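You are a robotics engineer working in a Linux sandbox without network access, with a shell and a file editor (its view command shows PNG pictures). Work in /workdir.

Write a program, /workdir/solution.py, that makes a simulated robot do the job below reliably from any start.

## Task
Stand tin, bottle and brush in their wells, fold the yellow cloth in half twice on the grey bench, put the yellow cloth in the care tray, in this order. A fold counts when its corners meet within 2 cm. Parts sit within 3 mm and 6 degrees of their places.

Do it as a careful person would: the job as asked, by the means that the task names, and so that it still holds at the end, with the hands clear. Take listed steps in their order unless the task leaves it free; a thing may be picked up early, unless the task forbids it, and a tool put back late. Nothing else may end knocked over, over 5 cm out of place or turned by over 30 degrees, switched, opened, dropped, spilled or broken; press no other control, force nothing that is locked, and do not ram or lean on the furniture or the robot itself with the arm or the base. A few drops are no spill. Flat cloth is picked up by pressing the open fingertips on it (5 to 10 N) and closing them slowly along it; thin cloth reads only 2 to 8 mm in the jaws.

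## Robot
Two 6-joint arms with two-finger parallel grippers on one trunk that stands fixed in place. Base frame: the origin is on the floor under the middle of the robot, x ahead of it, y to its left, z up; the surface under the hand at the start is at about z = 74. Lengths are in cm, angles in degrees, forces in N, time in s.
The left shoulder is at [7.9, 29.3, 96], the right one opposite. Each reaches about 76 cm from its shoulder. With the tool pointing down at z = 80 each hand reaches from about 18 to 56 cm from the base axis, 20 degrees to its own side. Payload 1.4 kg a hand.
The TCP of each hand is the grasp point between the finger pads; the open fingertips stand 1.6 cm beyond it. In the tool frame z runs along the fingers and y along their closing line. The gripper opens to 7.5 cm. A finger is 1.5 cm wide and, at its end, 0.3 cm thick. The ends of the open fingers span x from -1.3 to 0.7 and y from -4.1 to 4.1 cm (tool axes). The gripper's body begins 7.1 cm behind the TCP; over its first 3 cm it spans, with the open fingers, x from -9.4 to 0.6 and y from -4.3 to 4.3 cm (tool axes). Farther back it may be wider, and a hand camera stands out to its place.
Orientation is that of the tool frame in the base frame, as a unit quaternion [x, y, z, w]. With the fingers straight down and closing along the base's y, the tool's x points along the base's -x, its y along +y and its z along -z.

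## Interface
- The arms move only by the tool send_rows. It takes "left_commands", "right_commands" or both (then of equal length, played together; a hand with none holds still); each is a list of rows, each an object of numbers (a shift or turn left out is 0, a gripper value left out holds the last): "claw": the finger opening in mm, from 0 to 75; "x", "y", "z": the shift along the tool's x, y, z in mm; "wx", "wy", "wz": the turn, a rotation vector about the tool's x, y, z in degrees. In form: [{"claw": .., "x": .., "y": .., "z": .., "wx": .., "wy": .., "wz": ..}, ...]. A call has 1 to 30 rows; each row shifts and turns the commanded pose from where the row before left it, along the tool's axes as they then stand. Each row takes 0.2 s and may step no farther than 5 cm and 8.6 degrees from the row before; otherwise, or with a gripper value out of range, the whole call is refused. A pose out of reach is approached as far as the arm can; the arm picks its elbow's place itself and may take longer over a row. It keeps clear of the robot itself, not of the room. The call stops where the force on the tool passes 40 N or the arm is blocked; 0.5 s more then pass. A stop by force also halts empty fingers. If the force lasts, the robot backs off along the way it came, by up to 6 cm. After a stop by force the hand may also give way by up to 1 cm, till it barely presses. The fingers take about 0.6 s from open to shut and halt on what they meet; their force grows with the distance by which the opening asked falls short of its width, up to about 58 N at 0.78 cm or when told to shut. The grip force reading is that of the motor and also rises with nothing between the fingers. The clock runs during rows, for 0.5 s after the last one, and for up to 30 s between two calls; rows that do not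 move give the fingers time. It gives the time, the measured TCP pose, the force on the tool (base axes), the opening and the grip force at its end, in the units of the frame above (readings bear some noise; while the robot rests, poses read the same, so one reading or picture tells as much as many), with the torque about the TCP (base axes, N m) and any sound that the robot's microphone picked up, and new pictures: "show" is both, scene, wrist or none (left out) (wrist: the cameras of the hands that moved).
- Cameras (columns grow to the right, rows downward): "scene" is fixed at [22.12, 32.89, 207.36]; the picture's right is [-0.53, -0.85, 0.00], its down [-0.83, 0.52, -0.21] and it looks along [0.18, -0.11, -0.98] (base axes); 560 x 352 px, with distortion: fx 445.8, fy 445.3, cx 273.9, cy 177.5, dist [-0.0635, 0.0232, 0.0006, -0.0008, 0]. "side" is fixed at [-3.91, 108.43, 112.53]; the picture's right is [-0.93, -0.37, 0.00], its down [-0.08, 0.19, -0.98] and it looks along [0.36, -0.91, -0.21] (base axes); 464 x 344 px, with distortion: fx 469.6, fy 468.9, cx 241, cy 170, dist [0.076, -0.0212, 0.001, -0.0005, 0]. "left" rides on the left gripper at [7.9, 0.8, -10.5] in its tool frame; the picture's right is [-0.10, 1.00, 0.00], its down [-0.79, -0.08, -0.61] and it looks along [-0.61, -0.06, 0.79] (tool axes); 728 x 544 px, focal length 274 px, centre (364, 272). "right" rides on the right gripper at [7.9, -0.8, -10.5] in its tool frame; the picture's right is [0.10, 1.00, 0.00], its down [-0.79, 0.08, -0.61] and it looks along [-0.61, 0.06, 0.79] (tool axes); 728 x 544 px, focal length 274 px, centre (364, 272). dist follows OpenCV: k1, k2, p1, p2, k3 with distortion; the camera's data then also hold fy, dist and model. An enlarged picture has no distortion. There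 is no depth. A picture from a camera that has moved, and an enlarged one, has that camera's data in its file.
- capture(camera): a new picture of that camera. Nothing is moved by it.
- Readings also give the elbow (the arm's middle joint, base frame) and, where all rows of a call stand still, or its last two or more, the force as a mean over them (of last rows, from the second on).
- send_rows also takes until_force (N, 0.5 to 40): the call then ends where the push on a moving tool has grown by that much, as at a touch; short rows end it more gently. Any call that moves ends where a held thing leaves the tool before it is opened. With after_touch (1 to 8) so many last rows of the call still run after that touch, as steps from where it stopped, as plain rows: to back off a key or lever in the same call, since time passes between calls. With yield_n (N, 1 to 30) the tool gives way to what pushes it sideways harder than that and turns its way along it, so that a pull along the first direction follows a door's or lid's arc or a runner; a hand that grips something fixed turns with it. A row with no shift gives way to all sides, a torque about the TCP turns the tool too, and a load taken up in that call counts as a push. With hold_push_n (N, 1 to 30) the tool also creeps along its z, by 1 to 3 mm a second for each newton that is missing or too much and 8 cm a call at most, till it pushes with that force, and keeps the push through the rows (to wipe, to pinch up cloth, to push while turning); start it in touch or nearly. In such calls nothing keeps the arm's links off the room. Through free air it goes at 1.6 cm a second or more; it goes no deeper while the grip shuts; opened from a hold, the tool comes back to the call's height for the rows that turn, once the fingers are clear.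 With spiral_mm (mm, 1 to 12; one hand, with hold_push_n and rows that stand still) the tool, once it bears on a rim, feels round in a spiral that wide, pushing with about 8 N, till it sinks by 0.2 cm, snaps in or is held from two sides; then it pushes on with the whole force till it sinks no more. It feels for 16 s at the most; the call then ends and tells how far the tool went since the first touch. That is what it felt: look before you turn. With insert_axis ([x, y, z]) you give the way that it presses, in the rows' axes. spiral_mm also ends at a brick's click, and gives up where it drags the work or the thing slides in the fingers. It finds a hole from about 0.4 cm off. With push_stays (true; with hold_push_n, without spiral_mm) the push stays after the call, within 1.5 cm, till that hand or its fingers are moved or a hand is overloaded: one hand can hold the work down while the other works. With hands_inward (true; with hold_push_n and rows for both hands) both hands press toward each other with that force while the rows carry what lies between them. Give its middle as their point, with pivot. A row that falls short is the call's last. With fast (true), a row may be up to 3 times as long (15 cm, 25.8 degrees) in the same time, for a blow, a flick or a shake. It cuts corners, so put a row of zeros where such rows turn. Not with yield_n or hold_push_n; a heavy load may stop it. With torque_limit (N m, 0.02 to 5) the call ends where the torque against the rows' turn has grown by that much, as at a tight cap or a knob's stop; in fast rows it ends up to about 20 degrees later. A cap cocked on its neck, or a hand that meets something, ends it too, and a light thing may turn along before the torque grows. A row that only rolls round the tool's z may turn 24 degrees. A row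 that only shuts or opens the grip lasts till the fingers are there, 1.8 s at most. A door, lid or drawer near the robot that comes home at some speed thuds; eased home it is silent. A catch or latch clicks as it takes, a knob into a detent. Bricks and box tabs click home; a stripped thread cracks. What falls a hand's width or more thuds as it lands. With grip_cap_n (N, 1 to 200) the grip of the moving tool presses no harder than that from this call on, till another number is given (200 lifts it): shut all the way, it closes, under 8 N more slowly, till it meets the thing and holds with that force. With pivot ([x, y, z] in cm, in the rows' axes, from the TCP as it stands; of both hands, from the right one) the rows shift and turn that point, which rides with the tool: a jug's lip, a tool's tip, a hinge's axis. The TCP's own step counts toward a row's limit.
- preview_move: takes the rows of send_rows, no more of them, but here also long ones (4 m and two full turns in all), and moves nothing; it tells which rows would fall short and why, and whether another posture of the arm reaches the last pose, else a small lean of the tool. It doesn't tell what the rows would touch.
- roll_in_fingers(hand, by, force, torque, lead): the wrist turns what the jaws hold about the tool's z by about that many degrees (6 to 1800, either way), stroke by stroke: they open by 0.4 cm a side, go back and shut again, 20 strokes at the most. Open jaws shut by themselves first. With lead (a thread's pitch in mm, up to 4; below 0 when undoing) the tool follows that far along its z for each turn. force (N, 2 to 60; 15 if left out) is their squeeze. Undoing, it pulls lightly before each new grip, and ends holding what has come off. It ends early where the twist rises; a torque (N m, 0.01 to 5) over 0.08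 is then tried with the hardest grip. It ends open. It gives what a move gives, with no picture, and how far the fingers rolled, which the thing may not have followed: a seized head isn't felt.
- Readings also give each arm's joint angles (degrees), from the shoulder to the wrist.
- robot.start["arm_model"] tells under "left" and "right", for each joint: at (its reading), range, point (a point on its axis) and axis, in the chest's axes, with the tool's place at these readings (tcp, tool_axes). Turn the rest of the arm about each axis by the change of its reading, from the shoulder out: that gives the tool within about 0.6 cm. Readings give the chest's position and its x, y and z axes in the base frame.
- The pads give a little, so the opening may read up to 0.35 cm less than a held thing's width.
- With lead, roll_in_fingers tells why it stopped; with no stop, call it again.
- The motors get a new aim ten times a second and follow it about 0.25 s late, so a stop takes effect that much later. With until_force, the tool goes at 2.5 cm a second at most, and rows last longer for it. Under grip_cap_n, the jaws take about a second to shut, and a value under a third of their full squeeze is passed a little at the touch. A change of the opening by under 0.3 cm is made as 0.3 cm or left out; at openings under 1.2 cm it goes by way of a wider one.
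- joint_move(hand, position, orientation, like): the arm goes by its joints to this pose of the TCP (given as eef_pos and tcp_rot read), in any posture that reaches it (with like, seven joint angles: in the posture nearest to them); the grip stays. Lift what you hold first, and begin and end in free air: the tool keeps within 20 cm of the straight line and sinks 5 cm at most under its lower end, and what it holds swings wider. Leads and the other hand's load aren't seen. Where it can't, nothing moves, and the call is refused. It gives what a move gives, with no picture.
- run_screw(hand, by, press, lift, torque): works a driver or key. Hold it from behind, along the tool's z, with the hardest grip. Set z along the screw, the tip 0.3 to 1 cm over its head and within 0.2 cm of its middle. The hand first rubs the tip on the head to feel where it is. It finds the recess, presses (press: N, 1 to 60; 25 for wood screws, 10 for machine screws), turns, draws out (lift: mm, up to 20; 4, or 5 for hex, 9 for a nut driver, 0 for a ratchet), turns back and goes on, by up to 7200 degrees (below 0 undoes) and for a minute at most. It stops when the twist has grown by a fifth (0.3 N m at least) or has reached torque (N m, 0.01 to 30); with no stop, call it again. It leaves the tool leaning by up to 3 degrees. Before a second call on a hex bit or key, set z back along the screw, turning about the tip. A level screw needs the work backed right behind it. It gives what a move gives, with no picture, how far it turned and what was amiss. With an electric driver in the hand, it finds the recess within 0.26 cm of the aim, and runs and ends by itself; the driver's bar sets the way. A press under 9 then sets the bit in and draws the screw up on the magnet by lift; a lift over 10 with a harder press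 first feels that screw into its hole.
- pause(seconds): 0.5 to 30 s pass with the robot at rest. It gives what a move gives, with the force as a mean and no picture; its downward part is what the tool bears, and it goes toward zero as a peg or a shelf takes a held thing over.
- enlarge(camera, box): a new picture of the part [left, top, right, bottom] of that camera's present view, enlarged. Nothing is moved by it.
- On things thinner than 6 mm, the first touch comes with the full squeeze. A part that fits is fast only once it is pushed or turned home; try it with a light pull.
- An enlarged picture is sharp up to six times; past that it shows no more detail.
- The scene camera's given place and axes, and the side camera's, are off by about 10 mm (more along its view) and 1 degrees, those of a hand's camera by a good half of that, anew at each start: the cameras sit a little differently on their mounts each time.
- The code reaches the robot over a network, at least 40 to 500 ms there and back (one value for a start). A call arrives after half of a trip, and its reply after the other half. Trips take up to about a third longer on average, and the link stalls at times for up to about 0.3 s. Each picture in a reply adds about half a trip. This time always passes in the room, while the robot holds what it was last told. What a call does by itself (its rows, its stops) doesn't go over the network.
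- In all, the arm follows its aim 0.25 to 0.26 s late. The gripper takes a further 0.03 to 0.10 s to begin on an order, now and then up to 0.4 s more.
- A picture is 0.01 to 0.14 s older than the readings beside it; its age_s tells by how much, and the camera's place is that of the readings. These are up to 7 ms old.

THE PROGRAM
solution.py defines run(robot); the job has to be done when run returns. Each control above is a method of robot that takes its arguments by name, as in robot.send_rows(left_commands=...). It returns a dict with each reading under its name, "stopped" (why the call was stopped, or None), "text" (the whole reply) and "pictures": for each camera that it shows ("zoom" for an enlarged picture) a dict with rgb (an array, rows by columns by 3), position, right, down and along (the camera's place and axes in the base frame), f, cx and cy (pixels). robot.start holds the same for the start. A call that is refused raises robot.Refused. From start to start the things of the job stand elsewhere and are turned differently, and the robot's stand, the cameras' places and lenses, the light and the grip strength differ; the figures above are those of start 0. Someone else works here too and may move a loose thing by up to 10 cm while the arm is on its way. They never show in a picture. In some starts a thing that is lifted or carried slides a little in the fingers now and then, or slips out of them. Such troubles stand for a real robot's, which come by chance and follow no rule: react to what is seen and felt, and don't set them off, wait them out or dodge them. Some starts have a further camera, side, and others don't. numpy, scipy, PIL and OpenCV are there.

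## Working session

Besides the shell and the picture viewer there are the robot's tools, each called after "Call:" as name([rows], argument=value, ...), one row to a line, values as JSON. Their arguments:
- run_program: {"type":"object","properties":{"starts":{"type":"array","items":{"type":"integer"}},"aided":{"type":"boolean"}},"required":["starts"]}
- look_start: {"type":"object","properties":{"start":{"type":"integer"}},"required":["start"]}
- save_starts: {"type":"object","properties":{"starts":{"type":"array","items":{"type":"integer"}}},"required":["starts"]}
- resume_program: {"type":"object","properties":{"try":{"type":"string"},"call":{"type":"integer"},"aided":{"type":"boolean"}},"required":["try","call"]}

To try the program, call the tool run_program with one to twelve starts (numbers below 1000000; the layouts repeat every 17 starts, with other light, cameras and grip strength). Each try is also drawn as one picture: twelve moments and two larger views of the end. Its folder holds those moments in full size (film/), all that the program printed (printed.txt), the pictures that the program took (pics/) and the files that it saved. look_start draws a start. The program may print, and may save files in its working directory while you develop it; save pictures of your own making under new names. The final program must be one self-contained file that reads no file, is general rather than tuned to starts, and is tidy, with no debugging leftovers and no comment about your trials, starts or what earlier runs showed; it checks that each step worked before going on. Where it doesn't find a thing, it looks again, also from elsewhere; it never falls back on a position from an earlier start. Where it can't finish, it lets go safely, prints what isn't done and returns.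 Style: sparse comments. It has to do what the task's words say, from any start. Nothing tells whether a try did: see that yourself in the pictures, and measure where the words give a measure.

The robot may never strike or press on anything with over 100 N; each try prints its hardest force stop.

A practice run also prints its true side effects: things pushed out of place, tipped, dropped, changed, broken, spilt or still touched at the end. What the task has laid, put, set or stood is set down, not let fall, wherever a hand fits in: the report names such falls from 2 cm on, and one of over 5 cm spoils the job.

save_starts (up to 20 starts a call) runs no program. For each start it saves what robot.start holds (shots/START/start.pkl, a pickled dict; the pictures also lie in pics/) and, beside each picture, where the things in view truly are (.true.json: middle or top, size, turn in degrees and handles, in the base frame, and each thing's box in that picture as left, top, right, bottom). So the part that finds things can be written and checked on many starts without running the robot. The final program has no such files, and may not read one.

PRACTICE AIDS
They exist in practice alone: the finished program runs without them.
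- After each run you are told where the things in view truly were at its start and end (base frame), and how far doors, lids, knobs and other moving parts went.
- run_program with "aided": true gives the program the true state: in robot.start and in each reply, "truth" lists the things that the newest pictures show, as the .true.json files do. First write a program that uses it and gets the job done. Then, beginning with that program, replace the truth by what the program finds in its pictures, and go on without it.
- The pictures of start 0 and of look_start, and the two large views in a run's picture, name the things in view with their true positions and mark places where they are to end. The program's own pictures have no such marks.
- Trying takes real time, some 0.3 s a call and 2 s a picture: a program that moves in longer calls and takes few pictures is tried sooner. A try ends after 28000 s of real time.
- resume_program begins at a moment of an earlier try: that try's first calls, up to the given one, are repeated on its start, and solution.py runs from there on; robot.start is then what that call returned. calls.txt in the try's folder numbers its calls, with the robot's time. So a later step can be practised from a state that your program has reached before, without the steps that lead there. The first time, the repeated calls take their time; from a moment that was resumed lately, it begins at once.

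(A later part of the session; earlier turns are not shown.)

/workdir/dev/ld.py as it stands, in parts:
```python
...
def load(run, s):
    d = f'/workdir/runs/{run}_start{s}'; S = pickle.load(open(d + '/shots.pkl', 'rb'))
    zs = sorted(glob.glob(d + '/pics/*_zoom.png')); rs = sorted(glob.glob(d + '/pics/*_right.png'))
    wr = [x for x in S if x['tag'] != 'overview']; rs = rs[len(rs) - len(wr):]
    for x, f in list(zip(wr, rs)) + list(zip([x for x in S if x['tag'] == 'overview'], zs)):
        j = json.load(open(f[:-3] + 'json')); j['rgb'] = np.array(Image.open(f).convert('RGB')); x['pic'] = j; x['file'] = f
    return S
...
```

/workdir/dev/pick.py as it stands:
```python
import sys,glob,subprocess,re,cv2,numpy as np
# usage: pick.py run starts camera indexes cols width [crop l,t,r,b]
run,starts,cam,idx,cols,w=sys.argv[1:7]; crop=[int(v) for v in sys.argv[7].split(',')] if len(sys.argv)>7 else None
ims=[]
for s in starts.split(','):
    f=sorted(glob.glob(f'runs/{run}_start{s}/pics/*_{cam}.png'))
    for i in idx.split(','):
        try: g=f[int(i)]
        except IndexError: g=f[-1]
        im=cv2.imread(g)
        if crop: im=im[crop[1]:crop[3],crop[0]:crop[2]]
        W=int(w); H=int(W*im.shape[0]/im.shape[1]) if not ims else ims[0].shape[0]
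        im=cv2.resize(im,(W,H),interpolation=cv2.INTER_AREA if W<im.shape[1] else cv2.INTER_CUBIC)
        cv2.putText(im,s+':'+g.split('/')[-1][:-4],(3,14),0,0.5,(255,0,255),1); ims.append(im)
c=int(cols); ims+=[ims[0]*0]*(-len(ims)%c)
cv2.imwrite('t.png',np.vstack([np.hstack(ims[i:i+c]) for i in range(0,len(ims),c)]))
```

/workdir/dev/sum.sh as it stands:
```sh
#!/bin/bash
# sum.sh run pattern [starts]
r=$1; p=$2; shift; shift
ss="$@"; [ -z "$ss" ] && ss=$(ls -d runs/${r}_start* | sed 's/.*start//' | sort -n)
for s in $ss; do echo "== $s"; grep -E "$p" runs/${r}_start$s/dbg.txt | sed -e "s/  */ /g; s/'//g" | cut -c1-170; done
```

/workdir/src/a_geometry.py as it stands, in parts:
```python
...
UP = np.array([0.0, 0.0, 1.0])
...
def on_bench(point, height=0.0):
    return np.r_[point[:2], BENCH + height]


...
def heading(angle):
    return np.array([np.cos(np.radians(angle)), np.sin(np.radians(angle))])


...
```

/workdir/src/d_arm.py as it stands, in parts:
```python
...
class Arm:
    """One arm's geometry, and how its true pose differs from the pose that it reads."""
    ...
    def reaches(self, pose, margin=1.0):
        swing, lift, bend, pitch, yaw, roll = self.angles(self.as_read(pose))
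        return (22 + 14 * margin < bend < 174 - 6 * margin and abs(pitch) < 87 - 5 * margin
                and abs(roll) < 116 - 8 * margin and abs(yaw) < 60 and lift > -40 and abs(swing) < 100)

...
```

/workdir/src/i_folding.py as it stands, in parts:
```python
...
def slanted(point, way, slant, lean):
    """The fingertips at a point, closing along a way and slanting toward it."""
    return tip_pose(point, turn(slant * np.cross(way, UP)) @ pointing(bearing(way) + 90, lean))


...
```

```bash
cd /workdir; cat dev/cl7.py dev/cl8.py | head -120; dev/sum.sh 031 '^[A-Z]' | head -50
```

```text
def glide(rig, start, end, spin, force=4):
    arms = list(start)
    R0 = {a: upright(a.toward((start[a] + end[a]) / 2) - spin / 2, 5) for a in arms}
    def pose(a, s):
        mid = (1 - s) * sum(start.values()) / 2 + s * sum(end.values()) / 2
        return mid + turn([0, 0, s * spin]) @ (start[a] - sum(start.values()) / 2)
    lean = {}
    for a in arms:
        for l in range(0, 45, 5):
            lean[a] = [tip_pose(pose(a, s), turn(-l * np.r_[heading(a.toward(pose(a, s)) + 90), 0]) @ turn([0, 0, s * spin]) @ R0[a]) for s in np.linspace(0, 1, 6)]
            if all(a.reaches(P) for P in lean[a]): break
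    approach(rig, {a: lean[a][0] for a in arms}, 0, 4); p = Press(rig, {a: lean[a][0] for a in arms}, force)
    for k in list(range(1, 6)) + [5]:
        p.adjust(0.5); aims = {}
        for a in arms:
            aims[a] = [between(p.poses[a], lean[a][k], s) @ inverse(p.poses[a]) @ p.aims[a] for s in (0.2, 0.4, 0.6, 0.8, 1, 1)]
            p.aims[a], p.poses[a] = aims[a][-1], lean[a][k]
        rig.play(aims)
    LOG('glide end', [tip_of(a.pose) - pose(a, 1) for a in arms], [a.force for a in arms])
    p.rise(7)
def turn_strip(rig, direction):
    L, R = rig.left, rig.right; C = true_corners(rig)[rig.o]; l, r = on_bench(C[[0, 3]].mean(0)), on_bench(C[[1, 2]].mean(0))
    u = unit(l - r); v = np.cross(u, UP); start = {L: l - 4 * u + 6 * v, R: r + 4 * u + 6 * v}
    u2 = np.r_[heading(direction), 0]; v2 = np.cross(u2, UP)
    r2 = np.array([max(rig.tray[0, 3] - 24.5 + 2, 26), max(rig.tray[1, 3] + 18 + 3, -4) + 15 * u2[0], BENCH])
    end = {R: r2 + 4 * u2 + 6 * v2}; end[L] = end[R] + norm(start[L] - start[R]) * u2
    glide(rig, start, end, direction - bearing(u)); C2 = truth(rig, 'turned', False)[rig.o]
    u3 = unit(on_bench(C2[[0, 3]].mean(0)) - on_bench(C2[[1, 2]].mean(0)))
    LOG('TURNED', '%.0f' % bearing(u3), 'before', rel(C[[0, 1]] - C[[3, 2]] + BENCH * UP, 0, u), 'after', rel(C2[[0, 1]] - C2[[3, 2]] + BENCH * UP, 0, u3))
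    return r2 + 15 * u2 + 7 * v2
class Rest(Press):
    def __init__(self, rig, poses, force):
        self.rig, self.poses, self.force, self.ff = rig, dict(poses), force, 1.6
        self.aims = {a: a.aim for a in poses}
        for _ in range(7):
            if all(abs(force - a.force[2]) < 1.3 for a in poses): break
            self.adjust(0.0); rig.play({a: [self.aims[a]] * 3 for a in poses})
def fold_two(rig, S, middle):
    L, R = arms = rig.left, rig.right; K = find_cloth(rig, middle, 24); C = true_corners(rig)[rig.o]
    HELD, FREE = [1, 2], [0, 3]; T = lambda idx: true_corners(rig)[rig.o][idx]
    o = on_bench(C[HELD].mean(0)); inw = unit(on_bench(C[FREE].mean(0)) - o); across = np.cross(UP, inw); width = np.sort((o - K) @ across)[2:].mean(); LOG('strip width', width)
    o = o + inw * (((C[HELD] - o) @ inw).max()) + across * ((C[HELD] - o) @ across).min()
    c = {L: o - S['inset'] * across, R: o - (min(width, 15.3) - S['insetR']) * across}
    poses = {a: scoop_pose(a, c[a], inw, bearing(inw) - a.side * 90, S) for a in arms}
    for a, P in poses.items(): rig.jump(a, carried(a, P[:3, :3], tip_of(P) + 12 * UP + 7 * a.side * across))
    go(rig, [{a: shifted(P, 4 * UP) for a, P in poses.items()}], opening=S['depth'] + S['gap'], show='wrist')
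    p = Press(rig, poses, S['force'])
    for a in arms:
        t = tips(a); t = t[np.argsort(t @ inw)]; LOG('tips down', a.name, 'lean %.0f' % np.degrees(np.arccos(-poses[a][2, 2])), ((t - c[a]) @ inw).round(2), t[:, 2], a.force)
    p.anchor(); p.shut(S['pace'], {a: S['follow'] * 0.175 * inw for a in arms}); truth(rig, 'shut')
    shut = rel(T(HELD), tip_of(L.pose), inw); side = (T(HELD).mean(0) - tip_of(L.pose)) @ across; hem = (tip_of(L.pose) - T(HELD).mean(0)) @ inw
    p.rise(5, 0.1); truth(rig, 'lift')
    LOG('TAKE2', 'w', L.opening, R.opening, 'shut', shut, 'lift', rel(T(HELD), tip_of(L.pose), inw))
    if min(L.opening, R.opening) < 0.09 or T(HELD)[:, 2].min() < BENCH + 0.8: raise Unfinished('no grip')
    line = tip_of(p.poses[L]) - tip_of(p.poses[R]); span = norm(line[:2]); way = np.r_[heading(S['dir']), 0]; across = np.cross(UP, way)
    near = np.array([max(rig.tray[0, 3] - 24.5 + 4, 28), max(rig.tray[1, 3] + 18 + 4, -3) + 7.5, BENCH])
    spin = turn([0, 0, S['dir'] + 90 - bearing(line)]); R0 = {a: spin @ p.poses[a][:3, :3] for a in arms}
    start = {a: near + a.side * span / 2 * across for a in arms}; n = 30.3 - S['depth'] + 0.7
    at = lambda base, k, h: {a: carried(a, R0[a], base[a] + k * way + h * UP) for a in arms}
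    go(rig, [{a: carried(a, P[:3, :3], on_bench(tip_of(P), 14) + 5 * inw) for a, P in p.poses.items()}, at(start, 5, n), at(start, -3, n + 2.5)], step=1.5, rest=6)
    truth(rig, 'hang'); LOG('HANG2', rel(T(FREE), tip_of(L.pose), way))
    go(rig, [at(start, -1, n - 0.2), at(start, 3.5, n - 3), at(start, S['drag'], n - S['drag'] + 4.0)], step=1.2, show='wrist')
    truth(rig, 'half'); F0 = T(FREE); F = on_bench(F0.mean(0)); LOG('HALF2', rel(F0, tip_of(L.pose), way))
    reach = hem if S['release'] == 'pinned' else S['depth'] - 0.7
    end = {L: F - side * across + reach * way}; end[R] = end[L] - span * across
    if S['release'] == 'pinned':
        go(rig, [at(end, 7, 8.5), at(end, 0, 5), at(end, -S['over'], 3.6), at(end, -S['over'], 2.6)], step=1.0)
        go(rig, [at(end, 0, 1.3)], step=0.6); rig.settle(arms, 0.15, 1.0, 2)
        p = Rest(rig, at(end, 0, 0.8), S['pin']); truth(rig, 'down'); LOG('DOWN2', 'held', rel(T(HELD), F, way), 'free', rel(T(FREE), F, way), 'tip', rel(tip_of(L.pose), F, way))
        p.anchor(); p.fingers([0.5, 1.3], 0.3 * way); p.fingers(list(np.arange(1.65, S['depth'] + S['gap'] + 0.2, 0.35)), 0.175 * way)
        truth(rig, 'open'); LOG('OPEN2', 'held', rel(T(HELD), F, way), 'free', rel(T(FREE), F, way))
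        p.rise(6); rig.look(L)
    else:
        go(rig, [at(end, 6, 8.5), at(end, 1.5, 5), at(end, -0.8, 4), at(end, 0, S['h'])], step=1.0); rig.settle(arms, 0.15, 1.0, 2)
        truth(rig, 'down'); LOG('DOWN2', 'held', rel(T(HELD), F, way), 'free', rel(T(FREE), F, way), 'tip', rel(tip_of(L.pose), F, way))
        let_go(rig, {a: way for a in arms}, dict(open=6.5, rfollow=1))
    for a in arms: rig.move({a: [carried(a, a.pose[:3, :3], on_bench(tip_of(a.pose), 10) + 5 * a.side * across)]}); park(rig, a)
    C = truth(rig, 'fold2', False)
    LOG('GAPS2', 'held', rel(T(HELD), F, way), 'free', rel(T(FREE), F, way), 'max %.1f' % max(norm(a - b) for a in C for b in C))
def rolled(arm, point, way, roll, least=0):
    for lean in sorted(np.arange(-20, 36, 2.5), key=lambda l: abs(l - least - 0.1)):
        P = tip_pose(point, turn(roll * np.cross(way, UP)) @ upright(bearing(way) + 90, lean))
        if arm.reaches(P, 0.5): return P
    raise Unfinished('reach3 %s %s %s' % (arm.name, point, roll))
def lower_side(way, roll):
    r = np.radians(roll); return -np.sign(roll) * way * np.cos(r) - UP * abs(np.sin(r))
def drag(rig, arm, P, shift, opening, force, spin=0):
    approach(rig, {arm: P}, opening, 4); p = Press(rig, {arm: P}, force); n = int(max(norm(shift) / 3, abs(spin) / 15)) + 1; P0 = P
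    for k in list(range(1, n + 1)) + [n]:
        p.adjust(0.5); Q = tip_pose(tip_of(P0) + shift * k / n, turn([0, 0, spin * k / n]) @ P0[:3, :3])
        aims = [between(p.poses[arm], Q, s) @ inverse(p.poses[arm]) @ p.aims[arm] for s in (0.25, 0.5, 0.75, 1, 1)]
        p.aims[arm], p.poses[arm] = aims[-1], Q; rig.play({arm: aims})
    LOG('drag end', tip_of(arm.pose) - tip_of(Q), arm.force)
    p.rise(6)
def fold_two(rig, S):
    L, R = rig.left, rig.right; park(rig, R); HELD, FREE = [0, 3], [1, 2]; T = lambda idx: true_corners(rig)[rig.o][idx]
    truth(rig, 'strip', False); way = unit(on_bench(T(FREE).mean(0)) - on_bench(T(HELD).mean(0))); far = np.cross(UP, way)
    edge = rig.tray[1, 3] + 73.5; o = on_bench(T(HELD).mean(0)); o = o + way * ((T(HELD) - o) @ way).min()
    pairs = lambda: rel(true_corners(rig)[rig.o][[0, 1]] - true_corners(rig)[rig.o][[3, 2]] + BENCH * UP, 0, way)
    before = pairs(); o0 = o
    for stroke in range(9):
        way = unit(on_bench(T(FREE).mean(0)) - on_bench(T(HELD).mean(0))); far = np.cross(UP, way); o = on_bench(T(HELD).mean(0))
        left = edge + S['flap'] - (o + S['inset'] * far)[1]
        if left < 0.5: break
        go_y = min(left, 9); shift = np.array([np.clip(rig.tray[0, 3] - 24.5 + 4 - o[0], -0.3 * go_y, 0.3 * go_y), go_y, 0]); u = unit(shift)
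        roll, force, speed = [(4, 6, 1), (10, 6, 1), (4, 3, 1), (4, 6, 3), (-6, 6, 1), (1.5, 6, 1)][(stroke + S['k']) % 6]; W = 5
        touch = o + 7 * far + 9 * way + 0.3 * UP; P = rolled(L, touch - W / 2 * lower_side(u, roll), u, roll) if False else rolled(L, touch - W / 2 * lower_side(-u, -roll), -u, -roll)
        approach(rig, {L: P}, W, 3); p = Press(rig, {L: P}, force); t0 = tip_of(L.pose); m = int(go_y / 3.1) + 1; n = int(go_y / m / speed / 0.2) + 1
        for _ in range(m):
            p.adjust(0.0); aims = [shifted(p.aims[L], s * shift / m) for s in np.linspace(0, 1, n + 1)[1:]]; p.aims[L] = aims[-1]; rig.play({L: aims})
        went = (tip_of(L.pose) - t0) @ u; p.rise(3); truth(rig, 'dragged', False)
        LOG('DRAG', roll, force, speed, '%.1f %.2f' % (went, (T(HELD).mean(0) - o) @ u / went))
    shift = np.array([0, edge + S['flap'] - o0[1], 0]); o = o0
    truth(rig, 'over'); rig.look(L); way = unit(on_bench(T(FREE).mean(0)) - on_bench(T(HELD).mean(0))); far = np.cross(UP, way)
    LOG('OVER', 'wanted %.1f got %.1f' % (shift[1], T(HELD).mean(0)[1] - o[1]), 'dir %.0f' % bearing(way), 'held', (T(HELD) - [0, edge, BENCH])[:, 1:].ravel().round(1), 'pairs', before, pairs())
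    root = on_bench(T(HELD).mean(0)) + S['inset'] * far; root = root + way * (edge - root[1]) / way[1]
    W = 7.2; at = lambda k, h, w=W: rolled(L, root - k * way + h * UP - w / 2 * lower_side(way, r), way, r)
    for r in (45, 40, 35, 30, 25):
        deep = min(3.0, W * np.sin(np.radians(r)) - 1.4); d = lower_side(way, r)
        try:
== 0
SLID wanted [-2.18 -8.06] [ 2.04 -8.83] got [-2.4 -8.1 2.8 -7.8]
TAKE1 0 w 0.22 0.26 [[0.1, 1.8, 5.1], [0.1, -2.1, 3.8]]
HANG1 [[-3.4, 3.1, 3.7], [0.2, -1.3, 2.0]]
HALF1 [[-17.9, 3.5, 0.1], [-17.4, -2.8, 0.1]]
GAPS1 held [[0.2, -0.3, 1.3], [0.5, 1.4, 0.9]] free [[0.5, -0.0, 0.1], [-0.2, -0.1, 0.1]] max 30.2
DRAG 5 -80 20 2 0.7 -1 5.8 0.41 0.59 0.57 0.57 0.57 -2.0 3.6
DRAG 0 0 0 2 3.5 -1 5.5 0.35 0.16 0.1 0.52 0.52 -1.9 2.3
DRAG 0 -80 20 4 3.5 1 5.7 0.33 0.27 0.27 0.32 0.25 -1.1 4.0
DRAG 5 -80 20 4 3.5 -1 6.0 0.42 0.43 0.31 0.18 0.18 -2.6 4.8
DRAG 0 -80 20 2 0.7 -1 5.6 0.41 0.46 0.44 0.75 0.77 -3.0 3.6
DRAG 5 -80 0 8 3.5 1 5.2 0.20 0.9 0.88 0.51 0.48 -4.2 10.7
DRAG 5 0 0 8 0.7 -1 5.0 0.30 0.42 0.46 0.33 0.33 -4.8 7.6
DRAG 0 0 0 4 0.7 1 5.0 0.21 0.32 0.32 0.7 0.69 -3.2 8.0
DRAG 0 0 0 2 0.7 -1 5.4 0.30 0.28 0.13 0.6 0.6 -3.3 3.8
DRAG 5 -80 20 2 3.5 1 5.0 0.35 0.39 0.41 0.07 0.01 -2.1 4.8
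DRAG 5 0 0 8 3.5 1 5.5 0.21 0.54 0.54 0.41 0.41 -3.8 10.8
DRAG 5 0 20 8 3.5 -1 5.9 0.40 0.48 0.52 0.3 0.3 -3.7 7.0
== 1
SLID wanted [-5.43 -3.97] [-4.88 -4.37] got [-4.91 -3.89 -3.81 -3.89]
TAKE1 0 w 0.23 0.22 [[0.2, 2.5, 3.8], [-0.4, -2.2, 3.7]]
HANG1 [[-1.2, 2.1, 3.2], [-0.7, -2.0, 2.3]]
HALF1 [[-17.9, 2.3, 0.1], [-18.2, -2.9, 0.1]]
GAPS1 held [[0.0, -0.2, 0.3], [0.7, 0.7, 0.9]] free [[0.6, 0.0, 0.1], [-0.3, -0.1, 0.1]] max 30.3
DRAG 0 -80 20 8 0.7 1 5.0 0.27 0.62 0.6 0.6 0.62 -1.9 7.3
DRAG 0 -80 20 2 0.7 1 5.4 0.39 0.03 0.03 0.04 0.04 -0.9 1.8
DRAG 5 0 0 8 0.7 1 4.9 0.19 0.47 0.47 0.47 0.47 -2.9 10.2
DRAG 0 -80 20 2 0.7 1 5.0 0.37 0.52 0.52 0.5 0.5 -2.0 2.6
DRAG 5 -80 20 4 3.5 -1 5.4 0.31 0.41 0.43 0.43 0.43 -2.2 3.6
DRAG 0 0 20 2 0.7 1 5.8 0.37 0.47 0.45 0.45 0.47 -0.8 1.6
DRAG 0 0 20 2 0.7 -1 5.4 0.36 0.34 0.36 0.37 0.35 -2.8 2.8
DRAG 0 -80 0 4 0.7 -1 5.3 0.21 0.32 0.32 0.32 0.34 -3.1 4.4
DRAG 0 -80 0 2 0.7 1 5.6 0.26 0.74 0.74 0.74 0.74 -1.6 3.8
DRAG 0 0 20 8 3.5 -1 5.6 0.29 0.36 0.36 0.38 0.36 -3.4 6.0
DRAG 0 -80 0 4 3.5 -1 5.4 0.23 0.28 0.28 0.26 0.28 -3.2 3.3
DRAG 0 -80 0 2 3.5 1 5.3 0.24 0.59 0.59 0.56 0.56 -1.9 4.6
== 4
SLID wanted [-3.91 -8.09] [-3.77 -8.49] got [-3.62 -8.18 -2.83 -7.67]
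TAKE1 0 w 0.28 0.28 [[0.3, 2.6, 4.0], [-0.9, -2.1, 3.7]]
HANG1 [[-1.7, 2.8, 3.5], [-0.6, -2.4, 2.3]]
HALF1 [[-19.0, 2.5, 0.1], [-18.9, -3.4, 0.1]]
GAPS1 held [[-0.4, -0.5, 0.3], [0.6, 0.4, 0.6]] free [[0.3, 0.0, 0.1], [-0.5, -0.0, 0.1]] max 30.2
DRAG 5 -80 20 4 3.5 1 4.8 0.34 0.39 0.39 0.4 0.38 -2.7 6.0
DRAG 5 -80 0 4 3.5 1 5.3 0.18 0.93 0.93 0.95 0.97 -3.2 6.8
DRAG 0 0 20 8 3.5 -1 5.8 0.40 0.41 0.43 0.4 0.42 -3.5 6.0
DRAG 0 -80 20 2 3.5 1 5.9 0.35 -0.1 -0.1 -0.12 -0.12 -0.9 1.8
DRAG 0 -80 0 4 3.5 1 5.6 0.15 0.94 0.94 0.97 0.97 -2.6 6.9
DRAG 0 0 20 8 3.5 -1 5.8 0.39 0.39 0.39 0.38 0.38 -3.7 5.8
DRAG 5 0 20 8 3.5 -1 5.4 0.41 0.31 0.31 0.34 0.34 -3.9 5.4
DRAG 5 -80 0 4 3.5 1 5.4 0.19 0.93 0.93 0.93 0.93 -3.3 6.8
```

```bash
cd /workdir; cat > dev/v7.py <<'E'
exec(open('/workdir/dev/ld.py').read())
st = pickle.load(open('/workdir/shots/0/start.pkl','rb'))
arm = Arm('left', st)
def reach(root, skew):
    way = np.r_[heading(-90+skew),0]; overhang=2.5
    for slant, lean in [(s, l) for s in range(40, 24, -5) for l in range(0, 26, 5)]:
        def under(out, height, opening=7.2):
            upward = way * np.cos(np.radians(slant)) + UP * np.sin(np.radians(slant))
            return slanted(root - out * way + height * UP + opening / 2 * upward, way, slant, lean)
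        if all(arm.reaches(under(*stop), 0.5) for stop in ((overhang + 1, 2.5), (overhang + 1, -2), (1, 0.5, 0))): return '%d/%2d'%(slant,lean)
    return ' --- '
for E in (44.3,49.3,54.3,59.3):
    print('E',E, '   x=', list(range(30,56,3)))
    for skew in (-10,0,10,20,30):
        print('  skew %3d'%skew, *[reach(on_bench([x,E]),skew) for x in range(30,56,3)])
E
python3 dev/v7.py
```

```text
E 44.3    x= [30, 33, 36, 39, 42, 45, 48, 51, 54]
  skew -10 40/ 0 40/ 0 40/ 5 40/10 40/10 40/15 40/20 40/25 30/25
  skew   0 40/ 0 40/ 0 40/ 0 40/ 0 40/ 5 40/10 40/15 40/20 40/25
  skew  10 40/ 0 40/ 0 40/ 0 40/ 0 40/ 0 40/ 5 40/ 5 40/10 40/15
  skew  20 40/ 0 40/ 0 40/ 0 40/ 0 40/ 0 40/ 0 40/ 0 40/ 5 40/10
  skew  30 40/ 0 40/ 0 40/ 0 40/ 0 40/ 0 40/ 0 40/ 0 40/ 0 40/ 5
E 49.3    x= [30, 33, 36, 39, 42, 45, 48, 51, 54]
  skew -10 40/ 5 40/10 40/15 40/20 40/20 40/25 35/25 30/25  --- 
  skew   0 40/ 0 40/ 5 40/ 5 40/10 40/15 40/15 40/20 40/25 30/25
  skew  10 40/ 0 40/ 0 40/ 0 40/ 5 40/ 5 40/10 40/15 40/20 40/25
  skew  20 40/ 0 40/ 0 40/ 0 40/ 0 40/ 0 40/ 5 40/ 5 40/10 40/15
  skew  30 40/ 0 40/ 0 40/ 0 40/ 0 40/ 0 40/ 0 40/ 0 40/ 5 40/10
E 54.3    x= [30, 33, 36, 39, 42, 45, 48, 51, 54]
  skew -10 40/20 40/25 35/20 35/20 35/25 30/25 25/25  ---   --- 
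  skew   0 40/15 40/15 40/20 40/20 40/25 40/25 35/25 25/25  --- 
  skew  10 40/ 5 40/10 40/10 40/15 40/15 40/20 40/25 40/25 30/25
  skew  20 40/ 0 40/ 0 40/ 5 40/ 5 40/10 40/10 40/15 40/20 40/25
  skew  30 40/ 0 40/ 0 40/ 0 40/ 0 40/ 0 40/ 5 40/10 40/15 40/15
E 59.3    x= [30, 33, 36, 39, 42, 45, 48, 51, 54]
  skew -10 30/15 30/20 30/25 30/25 25/25  ---   ---   ---   --- 
  skew   0 35/20 35/20 35/25 35/25 30/25 25/25  ---   ---   --- 
  skew  10 40/20 40/20 40/20 40/20 40/25 35/25 30/25  ---   --- 
  skew  20 40/10 40/10 40/15 40/15 40/20 40/20 40/25 35/25 25/25
  skew  30 40/ 5 40/ 5 40/ 5 40/10 40/10 40/15 40/20 40/20 40/25
```

```bash
cd /workdir; cat dev/x15.py | cut -c1-260; cat runs/031_start*/dbg.txt | grep '^DRAG' | awk '{print $3,$4,$7,"W"$2,"F"$5,"v"$6,"went",$8,"z",$9,"follow",$10,$11,$12,$13,"Fz",$15}' | sort -k1,1n -k2,2n -k3,3n -k5,5; dev/sum.sh 032 '^DRAG'
```

```text
@guarded
def run(robot):
    k = layout(robot); rig = setup(robot)
    S1 = dict(kind='end', depth=3.7, gap=0.7, rise=0.12, follow=1, inset=(2.0, 2.6)[k % 2], force=7, pace=1, hem=(2.8, 2.1), h=1.8, open=4.0, rfollow=1, leans=(10, 15, 20, 25, 30, 35))
    S2 = dict(inset=(2.5, 4.5, 7.0)[k % 3], flap=(2.6, 3.4)[k // 3 % 2], apex=(9, 12)[k // 6 % 2], roll=45, roll2=40, h=1.2, k=k)
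    V = dict(S1=S1); LOG('V', k, S1['inset'], S2)
    slide(rig, V)
    fold_one(rig, V)
    fold_two(rig, S2)
-80 0 -1 W5 F2 v0.7 went 5.3 z 0.11 follow 0.24 0.25 0.25 0.24 Fz 2.2
-80 0 -1 W5 F2 v0.7 went 5.5 z 0.29 follow 0.33 0.33 0.34 0.34 Fz 1.8
-80 0 -1 W0 F4 v0.7 went 5.3 z 0.21 follow 0.32 0.32 0.32 0.34 Fz 4.4
-80 0 -1 W0 F4 v3.5 went 5.4 z 0.23 follow 0.28 0.28 0.26 0.28 Fz 3.3
-80 0 -1 W5 F4 v3.5 went 5.0 z 0.34 follow 0.64 0.64 0.64 0.64 Fz 4.4
-80 0 -1 W0 F8 v0.7 went 5.1 z 0.20 follow 0.44 0.44 0.42 0.42 Fz 7.6
-80 0 -1 W0 F8 v3.5 went 4.5 z -0.01 follow 0.22 0.22 0.22 0.22 Fz 7.6
-80 0 -1 W0 F8 v3.5 went 5.1 z -0.00 follow 0.33 0.33 0.35 0.35 Fz 7.0
-80 0 1 W0 F2 v0.7 went 5.6 z 0.04 follow 0.85 0.86 0.87 0.89 Fz 4.0
-80 0 1 W0 F2 v0.7 went 5.6 z 0.26 follow 0.74 0.74 0.74 0.74 Fz 3.8
-80 0 1 W0 F2 v3.5 went 5.3 z 0.24 follow 0.59 0.59 0.56 0.56 Fz 4.6
-80 0 1 W0 F4 v3.5 went 5.5 z 0.03 follow 0.79 0.79 0.8 0.8 Fz 7.4
-80 0 1 W0 F4 v3.5 went 5.6 z 0.15 follow 0.94 0.94 0.97 0.97 Fz 6.9
-80 0 1 W5 F4 v3.5 went 5.3 z 0.18 follow 0.93 0.93 0.95 0.97 Fz 6.8
-80 0 1 W5 F4 v3.5 went 5.4 z 0.19 follow 0.93 0.93 0.93 0.93 Fz 6.8
-80 0 1 W5 F8 v3.5 went 5.2 z 0.20 follow 0.9 0.88 0.51 0.48 Fz 10.7
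-80 20 -1 W0 F2 v0.7 went 5.6 z 0.41 follow 0.46 0.44 0.75 0.77 Fz 3.6
-80 20 -1 W0 F2 v3.5 went 5.4 z 0.26 follow 0.35 0.35 0.34 0.34 Fz 2.7
-80 20 -1 W5 F2 v0.7 went 5.8 z 0.41 follow 0.59 0.57 0.57 0.57 Fz 3.6
-80 20 -1 W0 F4 v0.7 went 5.7 z 0.23 follow 0.34 0.36 0.35 0.35 Fz 5.4
-80 20 -1 W0 F4 v3.5 went 5.6 z 0.25 follow 0.56 0.56 0.59 0.57 Fz 4.8
-80 20 -1 W5 F4 v3.5 went 5.4 z 0.31 follow 0.41 0.43 0.43 0.43 Fz 3.6
-80 20 -1 W5 F4 v3.5 went 6.0 z 0.42 follow 0.43 0.31 0.18 0.18 Fz 4.8
-80 20 1 W0 F2 v0.7 went 5.0 z 0.37 follow 0.52 0.52 0.5 0.5 Fz 2.6
-80 20 1 W0 F2 v0.7 went 5.4 z 0.39 follow 0.03 0.03 0.04 0.04 Fz 1.8
-80 20 1 W0 F2 v0.7 went 5.4 z 0.47 follow 0.46 0.46 0.43 0.44 Fz 2.6
-80 20 1 W0 F2 v3.5 went 5.5 z 0.53 follow 0.69 0.69 0.65 0.65 Fz 1.5
-80 20 1 W0 F2 v3.5 went 5.9 z 0.35 follow -0.1 -0.1 -0.12 -0.12 Fz 1.8
-80 20 1 W5 F2 v3.5 went 5.0 z 0.35 follow 0.39 0.41 0.07 0.01 Fz 4.8
-80 20 1 W0 F4 v3.5 went 4.9 z 0.23 follow 0.51 0.51 0.44 0.45 Fz 4.4
-80 20 1 W0 F4 v3.5 went 5.2 z 0.45 follow 0.55 0.55 0.56 0.56 Fz 2.6
-80 20 1 W0 F4 v3.5 went 5.7 z 0.33 follow 0.27 0.27 0.32 0.25 Fz 4.0
-80 20 1 W5 F4 v3.5 went 4.8 z 0.34 follow 0.39 0.39 0.4 0.38 Fz 6.0
-80 20 1 W0 F8 v0.7 went 5.0 z 0.27 follow 0.62 0.6 0.6 0.62 Fz 7.3
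-80 20 1 W0 F8 v0.7 went 5.1 z 0.18 follow 0.63 0.63 0.64 0.63 Fz 7.6
-80 20 1 W5 F8 v3.5 went 4.9 z 0.44 follow 0.67 0.67 0.65 0.67 Fz 7.4
-80 20 1 W5 F8 v3.5 went 5.1 z 0.47 follow 0.75 0.75 0.77 0.77 Fz 7.8
0 0 -1 W0 F2 v0.7 went 5.4 z 0.30 follow 0.28 0.13 0.6 0.6 Fz 3.8
0 0 -1 W0 F2 v3.5 went 5.5 z 0.35 follow 0.16 0.1 0.52 0.52 Fz 2.3
0 0 -1 W0 F4 v0.7 went 5.6 z 0.25 follow 0.41 0.41 0.42 0.4 Fz 4.5
0 0 -1 W5 F8 v0.7 went 5.0 z 0.30 follow 0.42 0.46 0.33 0.33 Fz 7.6
0 0 -1 W5 F8 v0.7 went 5.2 z 0.02 follow 0.39 0.41 0.37 0.38 Fz 7.0
0 0 -1 W5 F8 v0.7 went 5.2 z 0.27 follow 0.69 0.69 0.67 0.67 Fz 9.2
0 0 1 W0 F4 v0.7 went 5.0 z 0.21 follow 0.32 0.32 0.7 0.69 Fz 8.0
0 0 1 W5 F8 v0.7 went 4.9 z 0.19 follow 0.47 0.47 0.47 0.47 Fz 10.2
0 0 1 W5 F8 v3.5 went 4.9 z 0.31 follow 0.6 0.6 0.58 0.58 Fz 9.8
0 0 1 W5 F8 v3.5 went 5.5 z 0.21 follow 0.54 0.54 0.41 0.41 Fz 10.8
0 20 -1 W0 F2 v0.7 went 5.4 z 0.36 follow 0.34 0.36 0.37 0.35 Fz 2.8
0 20 -1 W0 F2 v3.5 went 5.6 z 0.51 follow 0.87 0.87 0.93 0.92 Fz 1.2
0 20 -1 W5 F2 v3.5 went 5.6 z 0.57 follow 0.3 0.32 0.36 0.36 Fz 1.8
0 20 -1 W0 F8 v0.7 went 5.7 z 0.46 follow 0.42 0.42 0.38 0.38 Fz 4.8
0 20 -1 W0 F8 v3.5 went 5.6 z 0.19 follow 0.37 0.34 0.42 0.38 Fz 6.2
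0 20 -1 W0 F8 v3.5 went 5.6 z 0.29 follow 0.36 0.36 0.38 0.36 Fz 6.0
0 20 -1 W0 F8 v3.5 went 5.8 z 0.39 follow 0.39 0.39 0.38 0.38 Fz 5.8
0 20 -1 W0 F8 v3.5 went 5.8 z 0.40 follow 0.41 0.43 0.4 0.42 Fz 6.0
0 20 -1 W5 F8 v3.5 went 5.4 z 0.41 follow 0.31 0.31 0.34 0.34 Fz 5.4
0 20 -1 W5 F8 v3.5 went 5.9 z 0.40 follow 0.48 0.52 0.3 0.3 Fz 7.0
0 20 1 W0 F2 v0.7 went 5.8 z 0.37 follow 0.47 0.45 0.45 0.47 Fz 1.6
0 20 1 W5 F2 v3.5 went 5.9 z 0.58 follow 0.61 0.58 0.58 0.58 Fz 1.0
0 20 1 W0 F4 v0.7 went 5.7 z 0.30 follow 0.43 0.41 0.41 0.41 Fz 4.8
== 1
DRAG 10 6 1 8.0 0.36
DRAG 4 3 1 8.5 0.42
DRAG 4 6 3 8.1 0.42
DRAG -6 6 1 8.0 0.42
DRAG 1.5 6 1 8.0 0.29
DRAG 4 6 1 8.0 0.31
DRAG 10 6 1 5.4 0.61
DRAG 4 3 1 2.8 0.85
DRAG 4 6 3 0.3 0.00
== 2
DRAG 4 3 1 9.1 0.49
DRAG 4 6 3 8.3 0.39
DRAG -6 6 1 8.2 0.39
DRAG 1.5 6 1 8.4 0.26
DRAG 4 6 1 8.5 0.16
DRAG 10 6 1 8.8 0.27
DRAG 4 3 1 5.5 0.25
DRAG 4 6 3 3.1 0.53
DRAG -6 6 1 1.5 0.83
== 3
DRAG 4 6 3 8.1 0.42
DRAG -6 6 1 8.1 0.45
DRAG 1.5 6 1 8.1 0.33
DRAG 4 6 1 8.3 0.40
DRAG 10 6 1 7.5 0.39
DRAG 4 3 1 4.4 0.68
DRAG 4 6 3 1.7 0.73
DRAG -6 6 1 0.6 0.48
DRAG 1.5 6 1 0.1 0.00
== 4
DRAG -6 6 1 8.4 0.36
DRAG 1.5 6 1 8.9 0.34
DRAG 4 6 1 9.0 0.33
DRAG 10 6 1 8.9 0.28
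DRAG 4 3 1 9.2 0.28
DRAG 4 6 3 8.7 0.11
DRAG -6 6 1 8.6 0.13
DRAG 1.5 6 1 5.6 0.40
DRAG 4 6 1 3.1 0.86
== 6
DRAG 4 6 1 8.1 0.38
DRAG 10 6 1 8.5 0.39
DRAG 4 3 1 8.5 0.30
DRAG 4 6 3 8.6 0.24
DRAG -6 6 1 8.5 0.13
DRAG 1.5 6 1 8.7 0.16
DRAG 4 6 1 8.7 0.20
DRAG 10 6 1 7.1 0.32
DRAG 4 3 1 4.6 0.26
== 8
DRAG 4 3 1 8.7 -0.25
DRAG 4 6 3 8.5 0.34
DRAG -6 6 1 8.2 0.33
DRAG 1.5 6 1 8.7 0.31
DRAG 4 6 1 8.2 0.27
DRAG 10 6 1 8.7 0.36
DRAG 4 3 1 8.5 0.21
DRAG 4 6 3 8.8 0.19
DRAG -6 6 1 7.5 0.21
== 9
DRAG 4 6 3 8.4 0.50
DRAG -6 6 1 8.3 0.65
DRAG 1.5 6 1 5.9 0.65
DRAG 4 6 1 1.9 0.92
DRAG 10 6 1 0.6 0.64
DRAG 4 3 1 0.4 0.41
DRAG 4 6 3 0.2 0.00
DRAG -6 6 1 0.1 0.00
DRAG 1.5 6 1 0.1 0.27
== 11
DRAG 1.5 6 1 8.7 0.43
DRAG 4 6 1 8.5 0.33
DRAG 10 6 1 8.6 0.34
DRAG 4 3 1 8.5 0.21
DRAG 4 6 3 8.4 0.38
DRAG -6 6 1 7.6 0.34
DRAG 1.5 6 1 5.3 0.32
DRAG 4 6 1 3.6 0.50
DRAG 10 6 1 1.9 0.63
```

```bash
cd /workdir; python3 dev/pick.py 034 8 right -3,-2,-1 3 520; tail -22 runs/034_start8/dbg.txt | cut -c1-150
```

```text
  #200 capture t=310.4 real=1.6 {'camera': 'left'} 
CLOTH_CORNER [(2, [0.1, 0.1], [0.1]), (0, [0.1, 2.8], [6.3])]
  #201 send_rows t=314.5 real=9.0 {'left_commands': 14} l p=[37.54, 15.44, 76.3] F=[-0.1, -0.6, 2.8] T=[0.08, 0.05, 0.05] w=0.26 g=58 
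  #202 send_rows t=315.9 real=2.8 {'left_commands': 3} l p=[37.54, 15.52, 76.3] F=[-0.8, -0.3, 2.4] T=[0.0, 0.06, 0.02] w=0.26 g=58 
  #203 send_rows t=317.4 real=2.6 {'left_commands': 3} l p=[37.65, 15.5, 76.27] F=[-0.9, -0.5, 2.0] T=[0.05, 0.06, 0.02] w=0.26 g=57 
  #204 enlarge t=317.4 real=1.3 {'camera': 'side', 'box': [302, 151, 411, 232]} 
DOWN2 held [-2.9, -1.7, 0.1, -2.8, -1.0, 1.8] free [2.5, 1.6, 0.1, -2.5, -1.6, 0.1] tip [-0.2, 2.7, 1.2] dir -77
  #205 send_rows t=320.0 real=5.2 {'left_commands': 7} l p=[38.19, 14.07, 77.73] F=[-0.1, -0.4, -1.8] T=[-0.03, -0.05, -0.01] w=4.56 g=0 
  #206 send_rows t=325.1 real=5.4 {'left_commands': 21} l p=[36.73, 19.75, 83.63] F=[-0.8, 0.0, -2.2] T=[0.07, 0.0, 0.01] w=4.56 g=0 
  #207 enlarge t=325.1 real=0.9 {'camera': 'side', 'box': [303, 150, 412, 231]} 
LAY_IN_FOUR ('TL,TR,BL', [0.0, -1.6, 0.1, 5.0, 3.1, 0.1, -0.2, -0.1, 0.3], 'max 6.9')
  #208 joint_move t=327.4 real=1.7 {'hand': 'left'} l p=[11.58, 50.4, 95.75] F=[0.4, 0.1, -1.7] T=[0.07, -0.05, 0.0] w=4.56 g=0 
  #209 send_rows t=328.6 real=0.9 {'left_commands': 2} l p=[11.24, 50.08, 95.77] F=[0.0, 0.5, -1.2] T=[0.01, -0.03, -0.03] w=4.56 g=0 
  #210 joint_move t=330.6 real=1.3 {'hand': 'right'} r p=[41.73, 10.19, 92.56] F=[-4.1, -4.3, -1.1] T=[0.01, -0.04, 0.06] w=3.84 g=0 
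  #211 send_rows t=331.8 real=1.2 {'right_commands': 2} r p=[42.52, 9.49, 92.75] F=[-2.2, -2.7, -1.3] T=[0.02, 0.03, 0.05] w=3.84 g=0 
  #212 send_rows t=333.8 real=1.3 {'right_commands': 4} r p=[42.57, 9.52, 92.95] F=[-3.4, -4.7, -1.1] T=[0.03, -0.01, 0.02] w=0.00 g=45 
  #213 capture t=333.8 real=1.1 {'camera': 'right'} 
  #214 send_rows t=336.4 real=1.2 {'right_commands': 6} r p=[41.71, 8.99, 97.83] F=[3.7, 5.4, 1.8] T=[0.01, -0.02, 0.02] w=0.00 g=45 
  #215 capture t=336.4 real=1.1 {'camera': 'right'} 
  #216 send_rows t=338.7 real=1.3 {'right_commands': 5} r p=[44.4, 5.48, 97.38] F=[4.8, 4.8, 1.7] T=[-0.04, 0.02, -0.03] w=0.00 g=45 
  #217 capture t=338.7 real=1.4 {'camera': 'right'} 
UNFINISHED the cloth was not seen lying as it should
```

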